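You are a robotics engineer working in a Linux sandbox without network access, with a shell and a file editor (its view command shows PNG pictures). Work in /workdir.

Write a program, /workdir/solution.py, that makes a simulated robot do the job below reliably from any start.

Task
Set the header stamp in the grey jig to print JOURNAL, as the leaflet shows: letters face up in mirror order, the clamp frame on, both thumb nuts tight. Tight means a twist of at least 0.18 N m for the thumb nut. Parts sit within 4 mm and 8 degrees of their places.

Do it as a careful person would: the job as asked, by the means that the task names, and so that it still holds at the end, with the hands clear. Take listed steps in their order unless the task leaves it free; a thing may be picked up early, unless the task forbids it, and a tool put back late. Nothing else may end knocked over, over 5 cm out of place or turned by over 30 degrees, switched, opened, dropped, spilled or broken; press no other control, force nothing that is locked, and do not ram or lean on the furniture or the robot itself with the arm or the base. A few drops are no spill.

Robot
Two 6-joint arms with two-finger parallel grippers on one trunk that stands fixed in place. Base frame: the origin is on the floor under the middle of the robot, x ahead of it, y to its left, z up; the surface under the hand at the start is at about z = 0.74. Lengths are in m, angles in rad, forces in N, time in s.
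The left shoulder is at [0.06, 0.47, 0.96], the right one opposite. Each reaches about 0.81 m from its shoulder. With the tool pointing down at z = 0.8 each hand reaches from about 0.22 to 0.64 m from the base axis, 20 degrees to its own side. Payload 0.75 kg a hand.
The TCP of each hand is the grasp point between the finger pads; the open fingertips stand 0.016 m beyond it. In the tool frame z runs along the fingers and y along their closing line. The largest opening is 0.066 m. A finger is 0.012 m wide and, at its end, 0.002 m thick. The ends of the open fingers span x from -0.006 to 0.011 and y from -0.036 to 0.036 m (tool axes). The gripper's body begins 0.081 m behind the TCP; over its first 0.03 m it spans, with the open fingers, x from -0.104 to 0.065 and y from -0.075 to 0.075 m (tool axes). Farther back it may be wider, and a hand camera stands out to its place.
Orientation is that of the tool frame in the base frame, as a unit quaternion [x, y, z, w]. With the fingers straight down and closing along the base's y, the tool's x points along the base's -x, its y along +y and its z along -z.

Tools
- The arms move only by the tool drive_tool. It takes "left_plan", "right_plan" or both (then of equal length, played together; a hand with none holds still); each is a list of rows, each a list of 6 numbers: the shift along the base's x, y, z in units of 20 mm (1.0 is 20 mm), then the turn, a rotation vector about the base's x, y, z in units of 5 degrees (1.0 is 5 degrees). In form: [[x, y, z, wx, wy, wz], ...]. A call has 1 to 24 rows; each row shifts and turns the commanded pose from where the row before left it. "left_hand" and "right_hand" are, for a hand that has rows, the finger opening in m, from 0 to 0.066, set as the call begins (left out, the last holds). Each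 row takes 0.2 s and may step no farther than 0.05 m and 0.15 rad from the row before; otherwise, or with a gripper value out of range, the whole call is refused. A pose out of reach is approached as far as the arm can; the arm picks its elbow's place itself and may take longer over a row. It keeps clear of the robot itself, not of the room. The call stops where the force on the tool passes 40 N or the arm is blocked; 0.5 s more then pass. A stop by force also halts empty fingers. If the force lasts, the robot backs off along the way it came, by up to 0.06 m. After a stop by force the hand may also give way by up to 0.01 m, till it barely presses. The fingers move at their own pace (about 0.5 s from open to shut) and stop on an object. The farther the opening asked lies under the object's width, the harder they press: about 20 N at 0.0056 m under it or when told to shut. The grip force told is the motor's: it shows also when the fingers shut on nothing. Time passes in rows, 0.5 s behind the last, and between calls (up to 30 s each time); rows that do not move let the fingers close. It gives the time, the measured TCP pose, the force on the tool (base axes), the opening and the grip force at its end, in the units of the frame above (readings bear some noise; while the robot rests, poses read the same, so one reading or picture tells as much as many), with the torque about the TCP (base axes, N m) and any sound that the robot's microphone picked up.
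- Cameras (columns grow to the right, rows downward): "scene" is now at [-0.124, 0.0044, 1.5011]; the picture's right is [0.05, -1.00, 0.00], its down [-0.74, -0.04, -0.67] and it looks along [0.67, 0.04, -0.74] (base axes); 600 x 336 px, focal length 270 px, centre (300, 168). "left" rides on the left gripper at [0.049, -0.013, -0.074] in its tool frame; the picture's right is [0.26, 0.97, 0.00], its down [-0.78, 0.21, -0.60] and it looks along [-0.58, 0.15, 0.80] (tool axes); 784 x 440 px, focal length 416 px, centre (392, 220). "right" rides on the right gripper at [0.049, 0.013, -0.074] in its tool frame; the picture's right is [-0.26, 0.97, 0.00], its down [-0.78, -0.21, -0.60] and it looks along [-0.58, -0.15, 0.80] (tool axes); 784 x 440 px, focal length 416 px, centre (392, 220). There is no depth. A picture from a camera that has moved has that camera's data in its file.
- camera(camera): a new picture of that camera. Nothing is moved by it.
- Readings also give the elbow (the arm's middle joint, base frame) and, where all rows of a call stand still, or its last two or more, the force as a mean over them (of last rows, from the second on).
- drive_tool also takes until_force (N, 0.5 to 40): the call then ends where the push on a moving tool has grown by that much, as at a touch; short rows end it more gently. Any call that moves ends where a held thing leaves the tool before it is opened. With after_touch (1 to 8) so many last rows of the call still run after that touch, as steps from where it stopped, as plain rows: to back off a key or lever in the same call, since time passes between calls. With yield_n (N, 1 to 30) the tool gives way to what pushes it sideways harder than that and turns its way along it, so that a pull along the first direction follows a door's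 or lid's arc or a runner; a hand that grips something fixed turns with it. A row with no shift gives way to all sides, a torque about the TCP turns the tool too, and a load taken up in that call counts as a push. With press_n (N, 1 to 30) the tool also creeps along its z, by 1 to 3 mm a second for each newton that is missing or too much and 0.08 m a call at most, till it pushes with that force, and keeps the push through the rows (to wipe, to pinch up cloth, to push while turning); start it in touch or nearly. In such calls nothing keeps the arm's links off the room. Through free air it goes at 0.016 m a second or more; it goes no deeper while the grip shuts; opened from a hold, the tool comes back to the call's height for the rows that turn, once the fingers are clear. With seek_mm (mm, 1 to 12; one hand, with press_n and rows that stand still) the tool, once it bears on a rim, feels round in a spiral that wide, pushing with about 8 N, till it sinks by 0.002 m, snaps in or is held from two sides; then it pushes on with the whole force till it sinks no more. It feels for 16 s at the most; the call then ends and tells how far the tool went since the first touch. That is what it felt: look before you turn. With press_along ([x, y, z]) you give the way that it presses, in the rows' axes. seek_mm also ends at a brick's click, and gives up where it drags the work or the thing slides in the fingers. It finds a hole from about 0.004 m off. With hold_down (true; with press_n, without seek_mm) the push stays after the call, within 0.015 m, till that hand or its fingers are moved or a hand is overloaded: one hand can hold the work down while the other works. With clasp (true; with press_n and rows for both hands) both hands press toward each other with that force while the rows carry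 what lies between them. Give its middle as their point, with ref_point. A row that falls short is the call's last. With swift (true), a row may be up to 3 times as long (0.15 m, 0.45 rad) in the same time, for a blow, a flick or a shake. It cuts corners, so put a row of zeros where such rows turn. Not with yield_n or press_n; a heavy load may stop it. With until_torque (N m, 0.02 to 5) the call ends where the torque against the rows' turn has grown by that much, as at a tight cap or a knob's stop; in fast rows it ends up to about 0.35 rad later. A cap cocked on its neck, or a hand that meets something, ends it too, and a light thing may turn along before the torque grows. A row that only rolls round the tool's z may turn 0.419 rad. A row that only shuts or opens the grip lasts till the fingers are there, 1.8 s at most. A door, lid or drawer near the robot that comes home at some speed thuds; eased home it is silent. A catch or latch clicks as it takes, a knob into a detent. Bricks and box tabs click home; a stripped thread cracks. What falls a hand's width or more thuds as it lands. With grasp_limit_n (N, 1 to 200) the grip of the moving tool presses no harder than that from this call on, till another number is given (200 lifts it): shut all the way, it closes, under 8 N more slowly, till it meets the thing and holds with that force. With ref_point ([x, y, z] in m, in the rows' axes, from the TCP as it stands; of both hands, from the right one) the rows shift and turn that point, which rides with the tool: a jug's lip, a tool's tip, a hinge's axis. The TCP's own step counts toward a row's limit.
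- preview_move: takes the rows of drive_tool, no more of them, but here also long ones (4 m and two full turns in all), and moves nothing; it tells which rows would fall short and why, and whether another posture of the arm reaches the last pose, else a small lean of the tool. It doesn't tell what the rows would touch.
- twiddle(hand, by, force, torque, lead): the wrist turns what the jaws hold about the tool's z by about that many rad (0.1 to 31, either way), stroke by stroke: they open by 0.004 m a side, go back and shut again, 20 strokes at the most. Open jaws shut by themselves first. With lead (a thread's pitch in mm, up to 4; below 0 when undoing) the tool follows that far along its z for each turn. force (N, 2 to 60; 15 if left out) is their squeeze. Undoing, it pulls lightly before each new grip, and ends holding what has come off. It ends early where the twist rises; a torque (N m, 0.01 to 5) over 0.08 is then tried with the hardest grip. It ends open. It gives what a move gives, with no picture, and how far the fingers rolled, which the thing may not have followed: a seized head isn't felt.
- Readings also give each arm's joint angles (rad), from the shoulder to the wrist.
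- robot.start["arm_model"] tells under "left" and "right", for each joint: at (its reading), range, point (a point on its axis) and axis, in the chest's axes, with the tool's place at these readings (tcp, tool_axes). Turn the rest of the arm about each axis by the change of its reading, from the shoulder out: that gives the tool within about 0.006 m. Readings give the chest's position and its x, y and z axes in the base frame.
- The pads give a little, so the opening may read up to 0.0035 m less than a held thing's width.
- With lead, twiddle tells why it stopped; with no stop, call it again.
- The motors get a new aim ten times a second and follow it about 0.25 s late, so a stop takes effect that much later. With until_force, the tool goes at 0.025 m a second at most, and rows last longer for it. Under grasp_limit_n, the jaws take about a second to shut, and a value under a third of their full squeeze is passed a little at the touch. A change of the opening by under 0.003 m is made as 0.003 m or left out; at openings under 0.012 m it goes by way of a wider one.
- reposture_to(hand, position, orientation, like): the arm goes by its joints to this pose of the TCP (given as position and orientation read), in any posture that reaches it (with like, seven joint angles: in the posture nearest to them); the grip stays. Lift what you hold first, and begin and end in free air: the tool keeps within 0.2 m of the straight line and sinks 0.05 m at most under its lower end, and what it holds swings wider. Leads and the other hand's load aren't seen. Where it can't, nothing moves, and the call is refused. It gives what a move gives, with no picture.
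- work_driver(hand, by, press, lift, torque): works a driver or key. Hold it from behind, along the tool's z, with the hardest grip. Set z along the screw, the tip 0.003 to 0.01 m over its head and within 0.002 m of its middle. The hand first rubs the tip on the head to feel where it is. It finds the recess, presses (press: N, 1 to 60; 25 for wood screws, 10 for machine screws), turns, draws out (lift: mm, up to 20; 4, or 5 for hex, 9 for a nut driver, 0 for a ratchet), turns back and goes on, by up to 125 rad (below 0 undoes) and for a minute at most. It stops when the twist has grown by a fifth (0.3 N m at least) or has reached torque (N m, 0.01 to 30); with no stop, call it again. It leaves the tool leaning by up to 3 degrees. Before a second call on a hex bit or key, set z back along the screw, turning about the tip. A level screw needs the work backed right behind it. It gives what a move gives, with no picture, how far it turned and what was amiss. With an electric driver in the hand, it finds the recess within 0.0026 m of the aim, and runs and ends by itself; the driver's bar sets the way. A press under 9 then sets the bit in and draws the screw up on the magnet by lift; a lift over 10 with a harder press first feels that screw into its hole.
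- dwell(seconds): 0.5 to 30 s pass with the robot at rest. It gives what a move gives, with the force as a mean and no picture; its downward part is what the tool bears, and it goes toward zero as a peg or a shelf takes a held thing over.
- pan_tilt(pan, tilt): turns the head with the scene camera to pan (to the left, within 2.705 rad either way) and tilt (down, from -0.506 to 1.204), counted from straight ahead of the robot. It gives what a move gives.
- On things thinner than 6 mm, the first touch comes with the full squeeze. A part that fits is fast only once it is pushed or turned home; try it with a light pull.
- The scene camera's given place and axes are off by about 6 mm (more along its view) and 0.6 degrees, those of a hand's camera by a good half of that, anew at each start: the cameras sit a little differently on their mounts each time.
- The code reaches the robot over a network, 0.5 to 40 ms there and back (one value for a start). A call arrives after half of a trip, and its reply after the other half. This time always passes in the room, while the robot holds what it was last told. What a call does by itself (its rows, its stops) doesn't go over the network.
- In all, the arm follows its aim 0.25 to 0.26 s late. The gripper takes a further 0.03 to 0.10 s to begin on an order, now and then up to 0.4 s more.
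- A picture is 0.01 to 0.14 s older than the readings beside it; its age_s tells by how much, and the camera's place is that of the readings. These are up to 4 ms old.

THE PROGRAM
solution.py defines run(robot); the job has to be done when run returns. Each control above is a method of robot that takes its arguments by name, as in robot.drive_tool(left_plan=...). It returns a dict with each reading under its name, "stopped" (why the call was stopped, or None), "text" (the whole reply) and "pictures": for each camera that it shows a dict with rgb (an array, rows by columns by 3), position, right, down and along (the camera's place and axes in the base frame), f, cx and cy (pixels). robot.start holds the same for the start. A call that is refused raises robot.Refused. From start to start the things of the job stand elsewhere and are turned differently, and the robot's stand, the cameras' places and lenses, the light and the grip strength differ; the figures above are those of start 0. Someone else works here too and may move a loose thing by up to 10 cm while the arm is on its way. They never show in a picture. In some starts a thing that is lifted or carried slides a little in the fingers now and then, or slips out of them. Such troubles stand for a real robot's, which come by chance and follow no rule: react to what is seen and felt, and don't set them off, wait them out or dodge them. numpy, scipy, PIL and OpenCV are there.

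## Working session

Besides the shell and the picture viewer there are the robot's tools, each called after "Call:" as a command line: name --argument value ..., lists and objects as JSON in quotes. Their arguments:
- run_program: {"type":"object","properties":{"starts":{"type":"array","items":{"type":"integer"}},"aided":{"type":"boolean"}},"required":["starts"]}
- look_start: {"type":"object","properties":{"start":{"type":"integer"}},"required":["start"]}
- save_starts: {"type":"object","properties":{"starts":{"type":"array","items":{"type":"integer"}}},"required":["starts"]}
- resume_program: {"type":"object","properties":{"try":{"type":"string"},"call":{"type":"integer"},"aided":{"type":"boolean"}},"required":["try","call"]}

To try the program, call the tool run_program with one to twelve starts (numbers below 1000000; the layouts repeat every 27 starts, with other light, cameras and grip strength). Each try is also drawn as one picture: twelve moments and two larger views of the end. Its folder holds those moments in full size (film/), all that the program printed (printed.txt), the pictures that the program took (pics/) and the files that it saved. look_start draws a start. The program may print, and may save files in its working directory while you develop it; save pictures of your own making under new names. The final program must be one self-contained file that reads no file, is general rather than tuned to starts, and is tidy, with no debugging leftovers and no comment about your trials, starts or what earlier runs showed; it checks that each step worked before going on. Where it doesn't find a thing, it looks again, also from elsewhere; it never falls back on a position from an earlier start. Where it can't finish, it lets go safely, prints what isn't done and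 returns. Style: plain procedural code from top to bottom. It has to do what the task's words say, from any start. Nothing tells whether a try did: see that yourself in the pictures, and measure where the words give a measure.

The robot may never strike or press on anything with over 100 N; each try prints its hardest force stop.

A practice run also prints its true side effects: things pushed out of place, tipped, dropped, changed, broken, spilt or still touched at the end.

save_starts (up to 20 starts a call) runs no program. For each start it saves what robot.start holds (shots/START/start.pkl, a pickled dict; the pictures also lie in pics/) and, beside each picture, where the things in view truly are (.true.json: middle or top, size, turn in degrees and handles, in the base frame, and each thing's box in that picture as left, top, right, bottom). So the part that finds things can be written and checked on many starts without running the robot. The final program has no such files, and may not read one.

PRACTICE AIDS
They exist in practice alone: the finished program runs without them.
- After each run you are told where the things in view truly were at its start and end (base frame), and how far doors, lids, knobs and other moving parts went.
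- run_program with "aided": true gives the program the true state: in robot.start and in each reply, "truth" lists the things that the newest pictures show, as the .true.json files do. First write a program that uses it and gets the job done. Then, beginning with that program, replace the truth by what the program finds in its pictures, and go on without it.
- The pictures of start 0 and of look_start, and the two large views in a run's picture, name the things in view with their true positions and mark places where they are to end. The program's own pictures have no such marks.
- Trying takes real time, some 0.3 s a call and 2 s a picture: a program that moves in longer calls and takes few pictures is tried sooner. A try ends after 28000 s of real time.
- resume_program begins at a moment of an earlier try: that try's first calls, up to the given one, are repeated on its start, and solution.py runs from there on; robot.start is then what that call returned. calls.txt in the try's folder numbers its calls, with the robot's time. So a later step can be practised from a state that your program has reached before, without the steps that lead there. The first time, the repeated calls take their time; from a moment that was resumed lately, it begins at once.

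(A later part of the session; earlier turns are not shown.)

View /workdir/v/a.png

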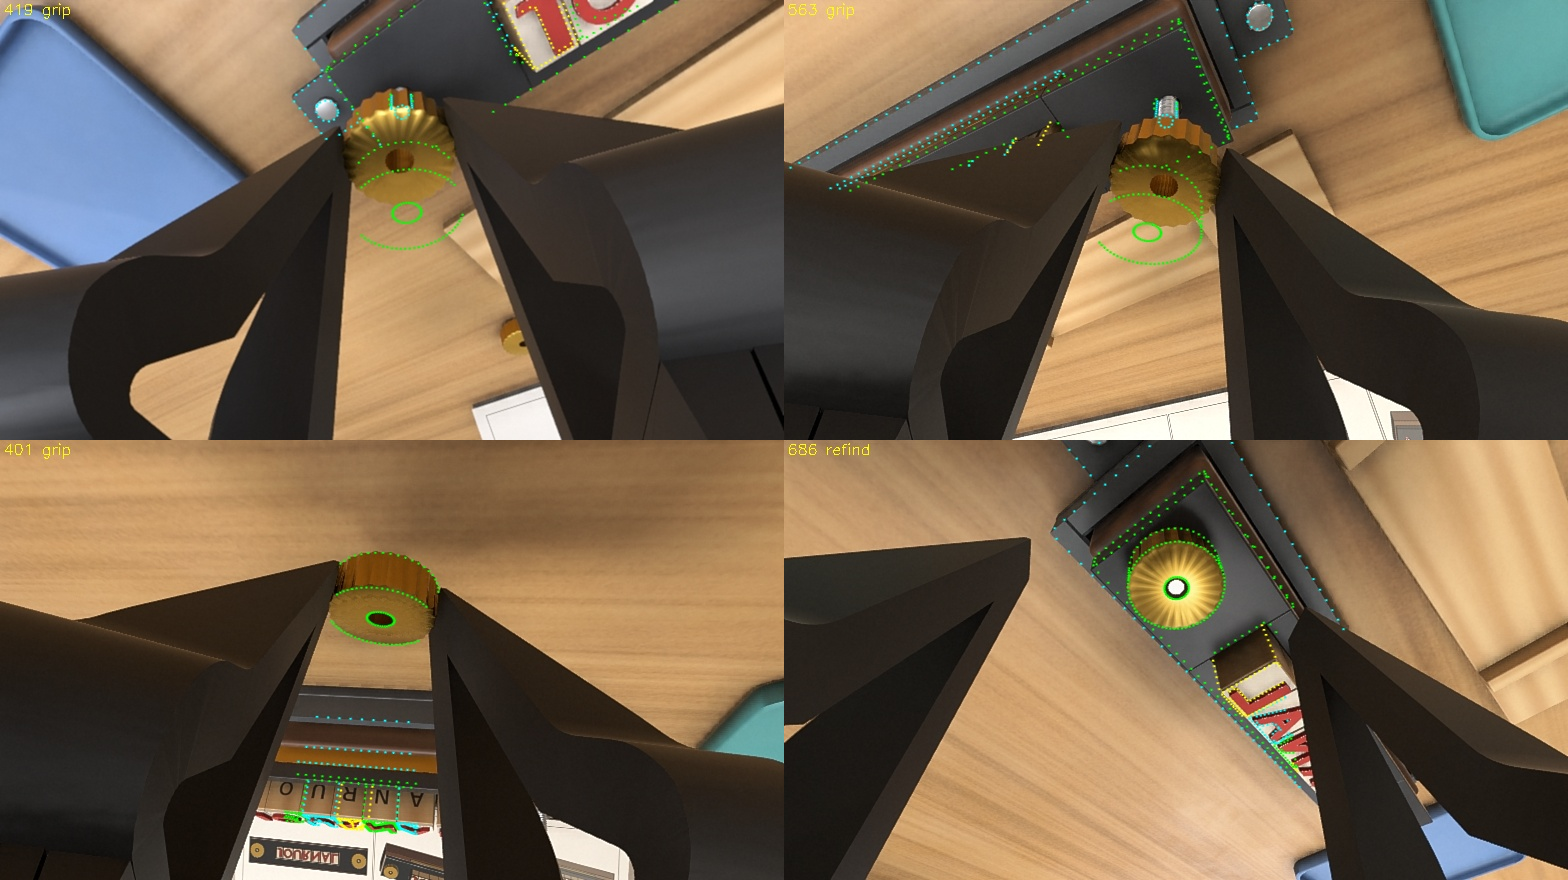

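```bash
cd /workdir && ls && wc -l src/*.py && cat build.py && cat dev/hooks.py
```

```text
build.py
dev
pics
runs
shots
solution.py
src
start0
v
   59 src/a_geom.py
   96 src/b_kin.py
  124 src/b_shapes.py
  227 src/c_vision.py
  174 src/d_arms.py
  173 src/e_plan.py
  253 src/f_find.py
  259 src/g_job.py
 1365 total
import sys,glob,base64,re
s=''.join(open(f).read() for f in sorted(glob.glob('src/*.py')))
a=sys.argv[1:]
if a:
    s+=open('dev/hooks.py').read()
    if len(a)>1:
        s+=f"\nSTATE={base64.b64encode(open(a[1],'rb').read())!r}\nCALL={re.findall(r'[0-9]+',a[1])[-1]}\n"+open(a[2]).read()
compile(s,'solution.py','exec');open('solution.py','w').write(s);print(len(s.split('\n')),'lines')


# ======== dev hooks
import pickle, time, traceback, base64
DEV = Bag(log=open('log.txt', 'w'), calls=0, t=0, truth=[], n=0, world=None, views=[], t0=time.time())
np.set_printoptions(precision=2, suppress=True, linewidth=200)
def say(*a): print(f'[{DEV.calls} {DEV.t:.0f}s]', *a, file=DEV.log, flush=True)
def fmt(s): return ' '.join(f'{v:.1f}' for v in np.r_[s[:3], np.degrees(s[3:])])
def pp(T): return 'None' if T is None else fmt(between(np.eye(4), T))
class Proxy:
    def __init__(s, r): s.r = r; s.start = r.start; s.Refused = r.Refused
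    def __getattr__(s, k):
        def f(**kw):
            r = getattr(s.r, k)(**kw); DEV.calls += 1; DEV.t = r.get('t', DEV.t); DEV.last = r
            if r.get('truth'): DEV.truth = r['truth']
            extra = [l for l in r['text'].split('\n') if not l.startswith(('t:', 'left_', 'right_', 'chest', 'head', 'left joints', 'right joints')) and l.strip()]
            if k != 'camera' and (extra or r['stopped']): say('   !', k, r['stopped'], ' | '.join(extra)[:420])
            return r
        return f
def true_miss(T, shape):
    name, z = ('thumb nut', 6.5) if shape is NUT else ('clamp frame', 4) if shape is FRAME else ('header stamp block', 0) if shape is STAMP else ('letter block', 16.5)
    c = carry(T, z * Z); L = [t for t in DEV.truth if t['name'] == name]
    if not L: return ''
    t = min(L, key=lambda t: norm(np.array(t['centre']) * 1000 - c))
    return f"| truth-est {np.round(np.array(t['centre']) * 1000 - c, 1)} yaw {(t['yaw'] + 90 - yaw_of(T) + 90) % 180 - 90:.1f} tilt {t.get('tilt')}"
def snap(view, items, tag, sc=1):
    im = cv2.resize(np.ascontiguousarray(view.rgb[:, :, ::-1]).astype(np.uint8), None, fx=sc, fy=sc, interpolation=cv2.INTER_CUBIC)
    for k, (sh, T) in enumerate(items):
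        P, _ = seen_edges(view, sh, T, [i for j, i in enumerate(items) if j != k])
        for u in (project(view, carry(T, P)) + .5) * sc - .5: cv2.circle(im, tuple(int(x) for x in np.round(u * 16)), 9, [(0, 255, 0), (255, 255, 0), (0, 255, 255)][k % 3], -1, cv2.LINE_AA, 4)
    cv2.putText(im, f'{DEV.calls} {tag}', (3, 14), 0, .5, (0, 255, 255), 1); cv2.imwrite(f'd{DEV.calls:03d}_{tag}.jpg', im)
def wrap(name, after=None, before=None):
    if name not in globals(): return
    f = globals()[name]
    def g(*a, **k):
        if before: before(*a, **k)
        r = f(*a, **k)
        if after: after(r, *a, **k)
        return r
    globals()[name] = g
def _loc(r, *a, **k): DEV.fit = r
wrap('locate', _loc); wrap('fit_edges', _loc)
def fs(): return f'score {DEV.fit.score:.2f} alike {getattr(DEV.fit, "alike", 0):.2f} n {DEV.fit.count}'
def _bs(w, arm, v): DEV.fit = None; DEV.sp = w.stamp.pose
def _ss(r, w, arm, v):
    if DEV.fit: say('  stamp', arm.name, r, fs(), 'seen-model', fmt(between(DEV.sp, DEV.fit.pose)), 'rest', fmt(between(w.stamp.pose, true_camera(arm, arm.q) @ w.sights[-1].pose)) if r else '')
wrap('sight_stamp', _ss, _bs)
def _lk(v, w, arm): DEV.views.append(Bag(call=DEV.calls, rgb=v.rgb.astype(np.uint8), cam=v.cam, f=v.f, centre=v.centre, tool=tool_of(arm), gap=arm.gap, arm=arm.name, truth=DEV.truth))
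wrap('look', _lk)
def _br(w, v, p, *a, **k): DEV.was = p.pose
def _rf(r, w, v, p, *a, **k):
    say('  refind', p.name, r, fs(), 'moved', fmt(between(DEV.was, DEV.fit.pose)), true_miss(DEV.fit.pose, p.shape)); snap(v, [(p.shape, DEV.fit.pose)] + standing(w, p), 'refind')
wrap('refind', _rf, _br)
def _bg(w, arm, v): DEV.was = tool_of(arm) @ arm.grip
def _mg(r, w, arm, v):
    say('  grip', r, fs(), 'moved', fmt(between(DEV.was, DEV.fit.pose)), f'gap {arm.gap:.1f}', true_miss(DEV.fit.pose, arm.load.shape)); snap(v, [(arm.load.shape, DEV.fit.pose)] + standing(w), 'grip')
wrap('measure_grip', _mg, _bg)
def _bn(w, v): DEV.known = {n: p.pose for n, p in w.parts.items()}
def _nt(r, w, v):
    for n, p in w.parts.items():
        if p.pose is not DEV.known[n]: say('  noticed', n, pp(p.pose), true_miss(p.pose, p.shape) if p.pose is not None else '')
wrap('notice', _nt, _bn)
def _pl(r, w, x, *a): say(' plan', x.name, 'NONE' if not np.isfinite(r.cost) else f'{r.arm.name} cost {r.cost:.1f} final {r.final} w {r.width} tool in part {np.round(inv(r.grip)[:3, 3], 1)} z {np.round(inv(r.grip)[:3, 2], 2)} x {np.round(inv(r.grip)[:3, 0], 1)} to {pp(r.place)}')
wrap('plan_pick', _pl); wrap('plan_place', _pl)
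wrap('learn_miss', lambda r, arm, T, g: g < .8 and say('      miss', fmt(r)))
wrap('line_up', lambda r, w, arm, grip, goal, *a, **k: say('   line_up', r, fmt(between(goal, tool_of(arm) @ grip)), f'z {goal[2, 3] - TABLE:.1f}'))
wrap('sink', lambda r, w, arm, grip, goal: say('   sink', fmt(between(goal, tool_of(arm) @ grip)), 'in stamp', pp(inv(w.stamp.pose) @ tool_of(arm) @ grip)))
wrap('travel', lambda r, w, arm, T, *a, **k: say('    travel', arm.name, r, np.round(T[:3, 3]), 'miss', fmt(between(T, tool_of(arm))), f'gap {arm.gap:.1f}'))
wrap('set_fingers', lambda r, w, arm, g: say('   fingers', g, f'-> {arm.gap:.1f} force', DEV.last[arm.name + '_grasp_force']))
wrap('seated', lambda r, w, p: say(' SEATED', p.name, r, fmt(between(goal_of(w, p), p.pose)), 'in stamp', pp(inv(w.stamp.pose) @ p.pose)))
wrap('roll', lambda r, w, arm, a, **k: a > 0 and say(f'   roll {a:.2f}', r, f'q5 {arm.q[5]:.2f} twist {arm.twist:.2f} gap {arm.gap:.1f} pads', np.round(carry(inv(w.stamp.pose) @ tool_of(arm), PAD * Z), 1)))
wrap('swing', lambda r, w, arm, T, sh: say('   swing', len(sh), np.round(sh[-1 if len(sh) < 5 else 0], 1), 'in stamp', pp(inv(w.stamp.pose) @ tool_of(arm) @ arm.grip)))
wrap('twist_tight', lambda r, *a: say(f' TWIST {r:.2f}'))
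wrap('tighten', lambda r, w, p: say('TIGHT', p.name, r, pp(inv(w.stamp.pose) @ p.pose), true_miss(p.pose, NUT), [t['yaw'] for t in DEV.truth if t['name'] == 'thumb nut']), lambda w, p: _fp(w, p))
wrap('scan', lambda r, v, sh, *a: say(' scan', [pp(T) for T in r]))
wrap('find_stamp', lambda r, w: say('STAMP', r, pp(w.stamp.pose), [a.errors * np.r_[[1e3] * 6, [1] * 6, [1e3] * 3] for a in w.arms]))
def _state(w):
    return dict(stamp=w.stamp, sights=w.sights, arms=w.arms, doubt=w.doubt, bare=np.packbits(w.bare), rests=[T for _, T in w.rests],
                parts={n: {k: v for k, v in vars(p).items() if k not in ('shape', 'tools', 'widths', 'efforts', 'turns', 'fuss')} for n, p in w.parts.items()})
def _fp(w, p):
    say('PART', p.name, f'real {time.time() - DEV.t0:.0f}s cpu {time.process_time():.0f}s'); DEV.world = w
    if all(a.load is None for a in w.arms): pickle.dump(_state(w), open(f'state_{DEV.calls}.pkl', 'wb'))
wrap('fit_part', lambda r, w, p: say('DONE', p.name, r), _fp)
def restore(robot, blob):
    s = pickle.loads(base64.b64decode(blob)); w = Bag(robot=robot, parts=new_parts(), stamp=s['stamp'], sights=s['sights'], arms=s['arms'], doubt=s['doubt'], rests=[(REST, T) for T in s['rests']])
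    w.bare = np.unpackbits(s['bare'])[:GROUND[..., 0].size].reshape(GROUND.shape[:2]) > 0
    for n, d in s['parts'].items(): vars(w.parts[n]).update(d)
    return w
_run = run
def run(robot):
    try:
        if 'STATE' in globals():
            DEV.calls = CALL; w = restore(Proxy(robot), STATE)
            experiment(w)
        else: _run(Proxy(robot))
    except Exception:
        say(traceback.format_exc()); print(traceback.format_exc()[-600:])
    say('END', f'real {time.time() - DEV.t0:.0f}s cpu {time.process_time():.0f}s')
    pickle.dump(DEV.views, open('views.pkl', 'wb'))
```

```bash
cd /workdir && cat src/a_geom.py src/b_kin.py src/b_shapes.py
```

```text
from types import SimpleNamespace as Bag

import cv2
import numpy as np
from scipy.spatial import cKDTree
from scipy.spatial.transform import Rotation

TABLE = 740.0
X, Y, Z = np.eye(3)


# ---------------------------------------------------------------- poses (4 x 4, in mm)

def pose(p=(0, 0, 0), R=None):
    T = np.eye(4)
    T[:3, 3] = p
    if R is not None:
        T[:3, :3] = R
    return T


def turn(axis, degrees):
    return Rotation.from_rotvec(np.radians(degrees) * np.asarray(axis, float)).as_matrix()


def inv(T):
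    return pose(-T[:3, :3].T @ T[:3, 3], T[:3, :3].T)


def carry(T, points):
    return np.asarray(points, float) @ T[:3, :3].T + T[:3, 3]


def moved(T, step):
    """T shifted by step[:3] and turned about its own origin by step[3:], both in outer axes."""
    step = np.r_[step, np.zeros(6 - len(step))]
    return pose(T[:3, 3] + step[:3], Rotation.from_rotvec(step[3:]).as_matrix() @ T[:3, :3])


def between(A, B):
    """The step that takes pose A to pose B."""
    return np.r_[B[:3, 3] - A[:3, 3], Rotation.from_matrix(B[:3, :3] @ A[:3, :3].T).as_rotvec()]


def norm(v):
    return np.linalg.norm(v, axis=-1)


def yaw_of(T):
    return np.degrees(np.arctan2(T[1, 0] - T[0, 1], T[0, 0] + T[1, 1]))


def lean_of(T):
    return np.degrees(np.arccos(np.clip(T[2, 2], -1, 1)))


def spread(shift, lean, yaw=None):
    """Covariance of a pose step from its deviations in mm and degrees."""
    return np.diag(np.r_[np.ones(3) * shift, np.radians([lean, lean, lean if yaw is None else yaw])] ** 2)


# ---------------------------------------------------------------- the arm's geometry

SHOULDER_SIDE = {"left": 1, "right": -1}
UPPER_ARM, FOREARM, HAND = np.array([60.0, 0, 300]), 300.0, 199.7
BENT = np.arctan2(UPPER_ARM[0], UPPER_ARM[2])


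def about(axis, angle):
    c, s = np.cos(angle), np.sin(angle)
    return np.array([[c, 0, s], [0, 1, 0], [-s, 0, c]] if axis == "y" else [[c, -s, 0], [s, c, 0], [0, 0, 1]])


def links(shoulder, q):
    """The tool's pose, and a point on each joint's axis and that axis."""
    waist = about("z", q[0])
    fore = waist @ about("y", q[1] + q[2])
    rolled = fore @ about("z", q[3])
    hand = rolled @ about("y", q[4])
    elbow = shoulder + waist @ about("y", q[1]) @ UPPER_ARM
    wrist = elbow + FOREARM * fore[:, 2]
    tool = pose(wrist + HAND * hand[:, 2], hand @ about("z", q[5]))
    return (tool, np.array([shoulder, shoulder, elbow, wrist, wrist, wrist]),
            np.array([Z, waist[:, 1], waist[:, 1], fore[:, 2], rolled[:, 1], hand[:, 2]]))


def forward(shoulder, q):
    return links(shoulder, q)[0]


def joints(shoulder, T):
    """The joint angles for one or many tool poses, elbow up; the arm is nearly stretched where a pose is too far."""
    w = T[..., :3, 3] - HAND * T[..., :3, 2] - shoulder
    upper = norm(UPPER_ARM)
    elbow = np.arccos(np.clip((norm(w) ** 2 - upper ** 2 - FOREARM ** 2) / (2 * upper * FOREARM), -1, 0.985))
    pitch = np.arctan2(norm(w[..., :2]), w[..., 2]) - np.arctan2(FOREARM * np.sin(elbow), upper + FOREARM * np.cos(elbow))
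    waist = np.arctan2(w[..., 1], w[..., 0])
    (cw, cf), (sw, sf) = np.cos([waist, pitch + elbow]), np.sin([waist, pitch + elbow])
    fore = np.moveaxis(np.array([[cw * cf, sw * cf, -sf], [-sw, cw, 0 * cw], [cw * sf, sw * sf, cf]]), (0, 1), (-2, -1))
    M = fore @ T[..., :3, :3]
    return np.stack([waist, pitch - BENT, elbow + BENT, np.arctan2(M[..., 1, 2], M[..., 0, 2]),
                     np.arccos(np.clip(M[..., 2, 2], -1, 1)), np.arctan2(M[..., 2, 1], -M[..., 2, 0])], -1)


# ---------------------------------------------------------------- where the hands truly are
# An arm's errors: six joint offsets, the shift of its base, and the step of its camera on the hand.

ERROR_DOUBT = np.r_[0.02, 0.008, 0.008, 0.045, 0.045, 0.045, 6, 4, 3, 2.5, 2.5, 2.5, 0.005, 0.005, 0.005]
STAMP_DOUBT = np.r_[25, 25, 0.1]


def true_tool(arm, q):
    return forward(arm.shoulder + arm.errors[6:9], q + arm.errors[:6])


def read_joints(arm, T):
    """The joint readings at which the tool truly stands at pose T."""
    return joints(arm.shoulder + arm.errors[6:9], T) - arm.errors[:6]


def true_camera(arm, q):
    return true_tool(arm, q) @ moved(arm.mount, arm.errors[9:])


def stamp_steps(world, arm, q):
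    """How each unknown moves the stamp's pose against the pose at which this arm's camera sees it."""
    tool, points, axes = links(arm.shoulder + arm.errors[6:9], q + arm.errors[:6])
    hand, eye, middle = tool[:3, :3].T, true_camera(arm, q)[:3, 3], world.stamp.pose[:3, 3]
    steps, first = np.zeros((33, 6)), 0 if arm.name == "left" else 15
    steps[first:first + 15] = -np.block([[np.cross(axes, middle - points), axes], [np.eye(3), 0 * hand],
                                         [hand, 0 * hand], [np.cross(hand, middle - eye), hand]])
    steps[30:] = np.eye(6)[[0, 1, 5]]
    return steps.T


def calibrate(world):
    """Fits both arms' errors and the stamp's place to all sightings of the stamp."""
    prior = np.diag(np.r_[ERROR_DOUBT, ERROR_DOUBT, STAMP_DOUBT] ** -2.0)
    left, right = world.arms
    for _ in range(5):
        values = np.r_[left.errors, right.errors, between(world.stamp.first, world.stamp.pose)[[0, 1, 5]]]
        known, pull = prior.copy(), -prior @ values
        for sight in world.sights:
            J = stamp_steps(world, sight.arm, sight.q)
            miss = between(world.stamp.pose, true_camera(sight.arm, sight.q) @ sight.pose)
            weight = sight.known / (1 + sight.misfit / 20)
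            known += J.T @ weight @ J
            pull += J.T @ weight @ miss
        world.doubt = np.linalg.inv(known)
        step = world.doubt @ pull
        left.errors, right.errors = left.errors + step[:15], right.errors + step[15:30]
        world.stamp.pose = moved(world.stamp.pose, [step[30], step[31], 0, 0, 0, step[32]])
        for sight in world.sights:
            miss = between(world.stamp.pose, true_camera(sight.arm, sight.q) @ sight.pose)
            sight.misfit = miss @ sight.known @ miss


# ---------------------------------------------------------------- the parts' shapes (origin: middle of the underside)

INK = 5
WOOD, RED = (195, 150, 100), (175, 42, 42)
BRASS, GREY = ((165, 125, 40), (115, 70, 18)), ((75, 80, 90), (55, 58, 62))
WALNUT, STEEL = ((105, 72, 58), (70, 45, 32)), ((185, 185, 190), (165, 165, 168))
BLACK, BEECH = ((52, 55, 63), (38, 39, 42)), ((170, 135, 95), (125, 95, 62))
WHITE, SHADE = ((205, 200, 195), (170, 160, 150)), ((45, 25, 12), (45, 25, 12))
SIDES = (-1, 1)
FLOOR, RIM, POCKET_END, STUD_Y, STUD_TOP, FRAME_TOP = 30.0, 38.0, 56.9, 92.1, 58.0, 46.0
THREAD_TOP, NUT_WIDTH = 52.0, 25.5
WORD = "JOURNAL"
WIDTH = {"J": 12.0, "O": 17.9, "U": 16.4, "R": 15.9, "N": 16.8, "A": 17.5, "L": 13.8}
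ROUND = np.c_[np.cos(np.arange(20) * np.pi / 10), np.sin(np.arange(20) * np.pi / 10)]
GLYPHS = {  # anticlockwise outlines, clockwise holes; x is the letter's up
    "J": [[(7.9, 0), (7.9, 4.4), (-3.6, 4.4), (-5.3, 4), (-6.7, 2.8), (-7.6, 0.6), (-7.9, -1.5), (-7.8, -3.6), (-5.5, -4.3),
           (-5.5, -2), (-5.1, -0.7), (-3.9, 0)]],
    "O": [ROUND * (8.05, 7.55), ROUND * (4.8, -4.4)],
    "U": [[(8, 6.8), (-2, 6.8), (-4.3, 6.3), (-6.3, 4.9), (-7.6, 2.7), (-8.1, 0), (-7.6, -2.7), (-6.3, -4.9), (-4.3, -6.3),
           (-2, -6.8), (8, -6.8), (8, -3.5), (-2.2, -3.5), (-3.7, -2.9), (-4.6, -1.5), (-4.85, 0), (-4.6, 1.5), (-3.7, 2.9),
           (-2.2, 3.5), (8, 3.5)]],
    "R": [[(8, -6.55), (8, -2), (7.7, 0), (6.7, 1.8), (5, 2.9), (3, 3.2), (1.1, 2.8), (-0.7, 1.5), (-8, 6.55), (-8, 2.75),
           (-3, -0.6), (-1.7, -2.3), (-1.7, -2.95), (-8, -2.95), (-8, -6.55)],
          [(4.9, -2.95), (1.6, -2.95), (2.1, -0.5), (3.4, -0.1), (4.6, -1.1)]],
    "N": [[(8, 7), (-8, 7), (-8, 4.35), (2.1, -3.9), (-8, -3.9), (-8, -7), (8, -7), (8, -4.35), (-2.1, 3.9), (8, 3.9)]],
    "A": [[(8, 1), (-8, 7.3), (-8, 4.15), (-3.7, 2.45), (-3.7, -2.45), (-8, -4.15), (-8, -7.3), (8, -1)],
          [(2.5, 0), (-0.5, -1.15), (-0.5, 1.15)]],
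    "L": [[(8, -5.55), (8, -1.9), (-4.9, -1.9), (-4.9, 5.5), (-8, 5.5), (-8, -5.55)]],
}


def box(x, y, z, paint):
    ends = np.array([x if np.ndim(x) else (-x, x), y if np.ndim(y) else (-y, y), z], float)
    return ends.min(1), ends.max(1), 0, paint


def post(y, radius, z, paint):
    return np.array([-radius, y - radius, z[0]], float), np.array([radius, y + radius, z[1]], float), radius, paint


def line(a, b, n):
    a, b = np.array(a, float), np.array(b, float)
    return a + (np.arange(n) + 0.5)[:, None] / n * (b - a), np.tile((b - a) / norm(b - a), (n, 1))


def rect(x, y, z, nx, ny):
    return [line((-x, s * y, z), (x, s * y, z), nx) for s in SIDES] + [line((s * x, -y, z), (s * x, y, z), ny) for s in SIDES]


def uprights(x, y, z, n):
    return [line((a * x, b * y, z[0]), (a * x, b * y, z[1]), n) for a in SIDES for b in SIDES]


def ring(y, radius, z, n):
    a = np.arange(n) * 2 * np.pi / n
    return np.c_[radius * np.cos(a), y + radius * np.sin(a), z + 0 * a], np.c_[-np.sin(a), np.cos(a), 0 * a]


def assembled(solids, edges, prints=()):
    """An edge is its points and tangents, and maybe the one side from which it shows."""
    return Bag(solids=solids, prints=prints, points=np.vstack([e[0] for e in edges]), tangents=np.vstack([e[1] for e in edges]),
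               facing=np.vstack([e[2] if len(e) > 2 else 0 * e[1] for e in edges]))


def inked(outlines):
    ink = np.zeros((20 * INK, 20 * INK), np.uint8)
    cv2.fillPoly(ink, [np.round(16 * INK * (np.array(o) + 10)).astype(np.int32) for o in outlines], 1, shift=4)
    return ink


def stamp_shape():
    solids = [box(31.55, 115.6, (0, 18), GREY), box(22.3, 106.3, (18, FLOOR), WALNUT), box(12, 138, (0, 3.6), GREY)]
    edges = (rect(19.5, 61.9, RIM, 16, 40) + rect(19.5, 61.9, FLOOR, 12, 30) + uprights(19.5, 61.9, (FLOOR, RIM), 3)
             + rect(14.45, POCKET_END, FLOOR, 12, 30) + rect(14.45, POCKET_END, 36.55, 8, 20) + rect(15.6, 58.05, RIM, 8, 20)
             + rect(31.55, 115.6, 18, 14, 40) + rect(12, 138, 3.6, 7, 0))
    for s in SIDES:
        for x, y, top in ((14.45, POCKET_END, 36.55), (15.6, 58.05, RIM)):
            solids += [box((s * x, s * 19.5), 61.9, (FLOOR, top), BRASS), box(19.5, (s * y, s * 61.9), (FLOOR, top), BRASS)]
        solids += [post(s * STUD_Y, 11, (FLOOR, RIM), BRASS), post(s * STUD_Y, 3, (RIM, STUD_TOP - 1), STEEL),
                   post(s * 128.4, 4.5, (3.6, 6.5), STEEL)]
        edges += [ring(s * STUD_Y, 11, RIM, 28), ring(s * STUD_Y, 11, FLOOR, 28), ring(s * STUD_Y, 2, STUD_TOP, 10),
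                  ring(s * 128.4, 4.5, 6.5, 12)] + [line((a * 12, s * 117, 3.6), (a * 12, s * 137, 3.6), 6) for a in SIDES]
    return assembled(solids, edges)


def frame_shape():
    solids, edges = [], uprights(19.9, 106, (0.2, 7.7), 3)
    for z in (0.2, 7.7):
        edges += rect(19.9, 106, z, 14, 50) + rect(10.95, 57.85, z, 8, 30)
    for s in SIDES:
        solids += [box((s * 10.95, s * 19.9), 106, (0.2, 7.7), BLACK), box(19.9, (s * 57.85, s * 106), (0.2, 7.7), BLACK)]
        edges += [ring(s * STUD_Y, 3.7, 7.7, 14)]
    return assembled(solids, edges)


def letter_shape(letter):
    half = WIDTH[letter] / 2
    solids = [box(14, half, (0, 7.5), BEECH), box(10, half, (7.5, 30.5), BEECH), box(9.75, half - 0.2, (30.5, 31), WHITE)]
    edges = (rect(14, half, 0, 10, 6) + rect(14, half, 7.5, 0, 6) + uprights(14, half, (0, 7.5), 3)
             + uprights(9.95, half, (7.5, 30.5), 8) + rect(9.75, half - 0.2, 31, 12, 10)
             + [line((a * 10, b * half, 7.5), (a * 14, b * half, 7.5), 2) for a in SIDES for b in SIDES])
    for outline in map(np.array, GLYPHS[letter]):
        for a, b in zip(outline, np.roll(outline, -1, 0)):
            for z, side in ((31, 1), (33, -1)):
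                points, tangents = line((*a, z), (*b, z), max(1, int(norm(b - a) / 1.3)))
                edges.append((points, tangents, side * np.cross(tangents, Z)))
    ink = inked(GLYPHS[letter])
    return assembled(solids, edges, [(33, ink, RED), (32, ink, (110, 25, 25))])


def nut_shape():
    return assembled([post(0, 12.6, (4, 13), BRASS), post(0, 7, (0, 4), BRASS)],
                     [ring(0, 12.6, 13, 72), ring(0, 12.6, 4, 48), ring(0, 3.2, 13, 36)],
                     [(13.05, inked([3.2 * ROUND]), SHADE[0])])


STAMP, FRAME, NUT = stamp_shape(), frame_shape(), nut_shape()
LETTERS = {letter: letter_shape(letter) for letter in WORD}
FINGER_PARTS = [np.array([[x, y, z] for x, y, z in ((5, 0, 16.5), (-5, 0, 16.5), (5, 2, 16.5), (-5, 2, 16.5), (21, 0, -45),
                                                    (-18, 0, -45), (21, 21, -45), (-18, 21, -45))], float),
                np.array([[x, y, z] for y in (0, 26) for x, z in ((20, -43), (25.5, -48), (28, -55), (27, -62), (-10, -62),
                                                                   (-10, -45))], float)]
```

```bash
cd /workdir && cat src/c_vision.py
```

```text
# ---------------------------------------------------------------- fitting shapes to pictures

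def project(view, points):
    c = carry(inv(view.cam), points)
    return view.f * c[..., :2] / np.maximum(c[..., 2:], 1.0) + view.centre


def rays(view, pixels):
    pixels = np.asarray(pixels, float)
    return np.concatenate([(pixels - view.centre) / view.f, np.ones(pixels.shape[:-1] + (1,))], -1) @ view.cam[:3, :3].T


def on_level(view, pixels, z):
    d = rays(view, pixels)
    return view.cam[:3, 3] + d * ((z - view.cam[2, 3]) / np.minimum(d[..., 2], -1e-3))[..., None]


def sample(image, pixels):
    pixels = pixels.astype(np.float32)
    flat = pixels.reshape(len(pixels), -1, 2)
    out = cv2.remap(image, flat, None, cv2.INTER_LINEAR, borderMode=cv2.BORDER_REPLICATE)
    return out.reshape(pixels.shape[:-1] + image.shape[2:])


def in_view(view, pixels):
    u, v = np.round(pixels).astype(int).reshape(-1, 2).T
    h, w = view.free.shape
    ok = (u >= 2) & (u < w - 2) & (v >= 2) & (v < h - 2)
    ok[ok] = view.free[v[ok], u[ok]]
    return ok.reshape(pixels.shape[:-1])


def cast(shape, T, eye, directions):
    """Where rays from the eye first meet a shape (inf where they miss), and its colour there."""
    o = carry(inv(T), eye)
    d = directions @ T[:3, :3]
    d = np.where(np.abs(d) < 1e-9, 1e-9, d)
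    depth, colour = np.full(len(d), np.inf), np.zeros((len(d), 3))
    for low, high, radius, (top, side) in shape.solids:
        a, b = (low - o) / d, (high - o) / d
        near, far = np.minimum(a, b), np.maximum(a, b)
        if radius:
            e = o[:2] - (low + high)[:2] / 2
            aa, bb = (d[:, :2] ** 2).sum(1), d[:, :2] @ e
            square = bb ** 2 - aa * (e @ e - radius ** 2)
            root = np.sqrt(np.abs(square)) * np.sign(square)
            near[:, :2], far[:, :2] = ((-bb - root) / aa)[:, None], ((-bb + root) / aa)[:, None]
        enter = near.max(1)
        hit = (enter < far.min(1)) & (enter > 0) & (enter < depth)
        depth[hit] = enter[hit]
        colour[hit] = np.where((near[hit, 2] >= enter[hit])[:, None], top, side)
    for z, ink, paint in shape.prints:
        reach = (z - o[2]) / d[:, 2]
        cell = np.round((o[:2] + d[:, :2] * np.clip(reach, -1e4, 1e4)[:, None]) * INK + len(ink) / 2).astype(int)
        hit = (reach > 0) & (reach < depth) & ((cell >= 0) & (cell < len(ink))).all(1)
        hit[hit] = ink[cell[hit, 1], cell[hit, 0]] > 0
        depth[hit], colour[hit] = reach[hit], paint
    return depth, colour


def seen_edges(view, shape, T, others=()):
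    """The points on a shape's edges that the view can show, with their tangents, in the shape's axes."""
    eye = view.cam[:3, 3]
    shown = ((carry(inv(T), eye) - shape.points) * shape.facing).sum(1) >= 0
    points, tangents = [shape.points[shown]], [shape.tangents[shown]]
    for low, high, radius, _ in shape.solids:
        if radius:
            middle = (low + high) / 2
            e = (carry(inv(T), eye) - middle)[:2]
            for side in (-1, 1):
                a = np.arctan2(e[1], e[0]) + side * np.arccos(min(1.0, radius / (norm(e) + 1e-9)))
                z = np.arange(low[2] + 1, high[2] - 0.9, 1.5)
                points.append(np.outer(z, Z) + [middle[0] + radius * np.cos(a), middle[1] + radius * np.sin(a), 0])
                tangents.append(np.tile(Z, (len(z), 1)))
    points, tangents = np.vstack(points), np.vstack(tangents)
    world = carry(T, points)
    ok = in_view(view, project(view, world)) & (carry(inv(view.cam), world)[:, 2] > 25)
    points, tangents, d = points[ok], tangents[ok], world[ok] - eye
    ok = np.ones(len(d), bool)
    for other, place in [(shape, T), *others]:
        ok &= cast(other, place, eye, d)[0] > 1 - 0.6 / norm(d)
    return points[ok], tangents[ok]


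def edge_steps(view, T, points, tangents):
    """Pixels and normals of edge points, and how a step of the pose moves each along its normal."""
    world = carry(T, points)
    pixels = project(view, world)
    along = project(view, world + 0.2 * tangents @ T[:3, :3].T) - pixels
    along /= norm(along)[:, None] + 1e-9
    normals = np.c_[-along[:, 1], along[:, 0]]
    c = carry(inv(view.cam), world)
    slope = np.c_[normals, -(normals * c[:, :2]).sum(1) / c[:, 2]] * view.f / c[:, 2:] @ view.cam[:3, :3].T
    return pixels, normals, np.c_[slope, np.cross(world - T[:3, 3], slope)]


def nearest_edges(view, pixels, normals, reach):
    """For each point the offset to the likeliest picture edge along its normal, and that edge's weight."""
    offsets = np.arange(-np.ceil(reach) - 1, np.ceil(reach) + 1.1, 0.5)
    line = pixels[:, None] + offsets[None, :, None] * normals[:, None]
    across = np.c_[-normals[:, 1], normals[:, 0]][:, None]
    profile = sum(sample(view.tone, line + k * across) for k in (-1.5, 0, 1.5)) / 3
    rise = norm(profile[:, 2:] - profile[:, :-2])
    offsets, inner = offsets[2:-2], rise[:, 1:-1]
    peak = (inner >= rise[:, :-2]) & (inner > rise[:, 2:]) & in_view(view, line[:, 2:-2])
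    worth = peak * inner / (inner + 8 * view.grain) * np.exp(-0.5 * (offsets / (0.7 * reach)) ** 2)
    k, n = worth.argmax(1), np.arange(len(pixels))
    a, b, c = rise[n, k], rise[n, k + 1], rise[n, k + 2]
    found = offsets[k] + 0.25 * np.clip((a - c) / np.minimum(a - 2 * b + c, -1e-6), -1, 1)
    return found, np.where(worth[n, k] > 0, b ** 2 / (b ** 2 + (2.5 * view.grain) ** 2), 0)


def fit_edges(view, shape, T, guess, doubt, others=(), reaches=(5, 4, 3, 2.5, 2, 1.5, 1.5)):
    """Refines pose T so that the shape's edges lie on the picture's. guess and doubt are its prior."""
    prior = np.linalg.inv(doubt)
    fit = Bag(pose=T, score=0.0, count=0, known=np.zeros((6, 6)))
    for n, reach in enumerate(reaches):
        if n % 3 == 0:
            points, tangents = seen_edges(view, shape, fit.pose, others)
            if len(points) < 12:
                return Bag(pose=T, score=0.0, count=0, known=np.zeros((6, 6)))
        pixels, normals, J = edge_steps(view, fit.pose, points, tangents)
        offset, strength = nearest_edges(view, pixels, normals, reach)
        step = np.zeros(6)
        for _ in range(4):
            rest = offset - J @ step
            w = strength / (1 + (rest / (0.4 * reach)) ** 2) ** 2 / (1 + reach ** 2 / 2)
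            fit.known = J.T * w @ J
            step = np.linalg.solve(fit.known + prior, J.T @ (w * offset) - prior @ between(guess, fit.pose))
        fit.pose = moved(fit.pose, step)
        fit.score, fit.count = float(np.mean(strength * np.exp(-0.5 * (rest / 0.8) ** 2))), len(points)
    return fit


def painted(view, shape, T, others, ground):
    """Points spread over a shape's picture and a border round it, with the colours expected there."""
    outline = project(view, carry(T, shape.points))
    low, high = outline.min(0), outline.max(0)
    border = 0.12 * (high - low).min() + 3
    low, high = np.maximum(low - border, 0), np.minimum(high + border, view.free.shape[::-1])
    if (high - low).min() < 6:
        return np.zeros((0, 3)), np.zeros((0, 3))
    pixels = low + np.random.default_rng(0).random((2500, 2)) * (high - low)
    pixels = pixels[in_view(view, pixels)]
    eye, d = view.cam[:3, 3], rays(view, pixels)
    depth, colour = cast(shape, T, eye, d)
    on = np.isfinite(depth)
    if on.sum() < 20:
        return np.zeros((0, 3)), np.zeros((0, 3))
    apart, nearest = cKDTree(pixels[on]).query(pixels)
    depth, colour[~on] = depth[on][nearest], ground if ground is not None else 0
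    keep = on | ((apart < border) & (ground is not None))
    behind = np.full(len(d), np.inf)
    for other, place in others:
        reach, paint = cast(other, place, eye, d)
        keep &= ~on | (reach > depth)
        colour[~on & (reach < behind)] = paint[~on & (reach < behind)]
        behind = np.minimum(behind, reach)
    return carry(inv(T), eye + d * depth[:, None])[keep][:450], colour[keep][:450]


def channels(rgb):
    """Lightness, redness and yellowness on a logarithmic scale."""
    mix = np.array([[0.15, 1, 0.3], [0.25, -1, 0.7], [0.05, 0, -1]], np.float32)
    return np.log(np.asarray(rgb, np.float32) + 14) @ mix


def likeness(view, image, points, colours, poses):
    """How well the picture shows these colours at these points, for each pose (1 at best)."""
    pixels = project(view, np.einsum("hij,nj->hni", poses[:, :3, :3], points) + poses[:, None, :3, 3])
    w = in_view(view, pixels)[..., None].astype(np.float32)
    seen, wanted, n = sample(image, pixels), channels(colours)[None], w.sum(1, keepdims=True) + 1e-3
    seen, wanted = w * (seen - (w * seen).sum(1, keepdims=True) / n), w * (wanted - (w * wanted).sum(1, keepdims=True) / n)
    size = np.sqrt((seen ** 2).sum((1, 2)) * (wanted ** 2).sum((1, 2))) + 1e-3
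    return (seen * wanted).sum((1, 2)) / size * np.sqrt(w.mean((1, 2)))


def match_colours(view, shape, guess, doubt, others, ground):
    """Searches round the guess for the pose at which the shape's colours match the picture best."""
    rng = np.random.default_rng(1)
    prior, middle, width = np.linalg.inv(doubt), np.zeros(6), 1.5 * doubt
    for n, (count, blur) in enumerate(((900, 2), (350, 2), (250, 1), (200, 1), (200, 0), (200, 0))):
        if n % 2 == 0:
            points, colours = painted(view, shape, moved(guess, middle), others, ground)
            if len(points) < 40:
                return guess
        steps = middle + rng.standard_normal((count, 6)) @ np.linalg.cholesky(width).T
        poses = np.tile(guess, (count, 1, 1))
        poses[:, :3, 3] += steps[:, :3]
        poses[:, :3, :3] = Rotation.from_rotvec(steps[:, 3:]).as_matrix() @ guess[:3, :3]
        worth = likeness(view, view.colours[blur], points, colours, poses) - 0.002 * (steps @ prior * steps).sum(1)
        best = steps[np.argsort(-worth)[:20]]
        weights = np.linspace(1, 0.2, 20) ** 2
        middle, width = np.average(best, 0, weights), 1.2 * np.cov(best.T, aweights=weights) + 0.03 * width
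    return moved(guess, middle)


def locate(view, shape, guess, doubt, others=(), ground=WOOD, search=True):
    """The pose of a shape in a view, with how well its edges (score) and colours (alike) agree."""
    starts = [guess] + ([match_colours(view, shape, guess, doubt, others, ground)] if search else [])
    fits = [fit_edges(view, shape, T, guess, doubt, others) for T in starts]
    for fit in fits:
        points, colours = painted(view, shape, fit.pose, others, ground)
        fit.alike = float(likeness(view, view.colours[0], points, colours, fit.pose[None])[0]) if len(points) >= 40 else 0.0
    return max(fits, key=lambda fit: fit.score + fit.alike)


def finger_mask(view, tool, gap):
    """True where the fingers leave the view free."""
    hidden = np.zeros(view.rgb.shape[:2], np.uint8)
    for side in (-1, 1):
        for part in FINGER_PARTS:
            corners = project(view, carry(tool, (part + [0, gap / 2, 0]) * [1, side, 1]))
            cv2.fillConvexPoly(hidden, cv2.convexHull(np.round(np.clip(corners, -4000, 4000)).astype(np.int32)), 1)
    return cv2.dilate(hidden, np.ones((7, 7), np.uint8)) == 0


def new_view(picture, cam):
    rgb = np.asarray(picture["rgb"], np.float32)
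    view = Bag(rgb=rgb, cam=cam, f=picture["f"], centre=np.array([picture["cx"], picture["cy"]]) - 0.5)
    view.tone = cv2.GaussianBlur(np.sqrt(rgb + 8), (0, 0), 0.7)
    view.grain = max(0.035, float(np.median(norm(np.diff(view.tone[::3], axis=1)))))
    view.colours = [cv2.GaussianBlur(channels(rgb), (0, 0), blur) for blur in (1.0, 2.0, 4.0)]
    view.free = np.ones(rgb.shape[:2], bool)
    return view
```

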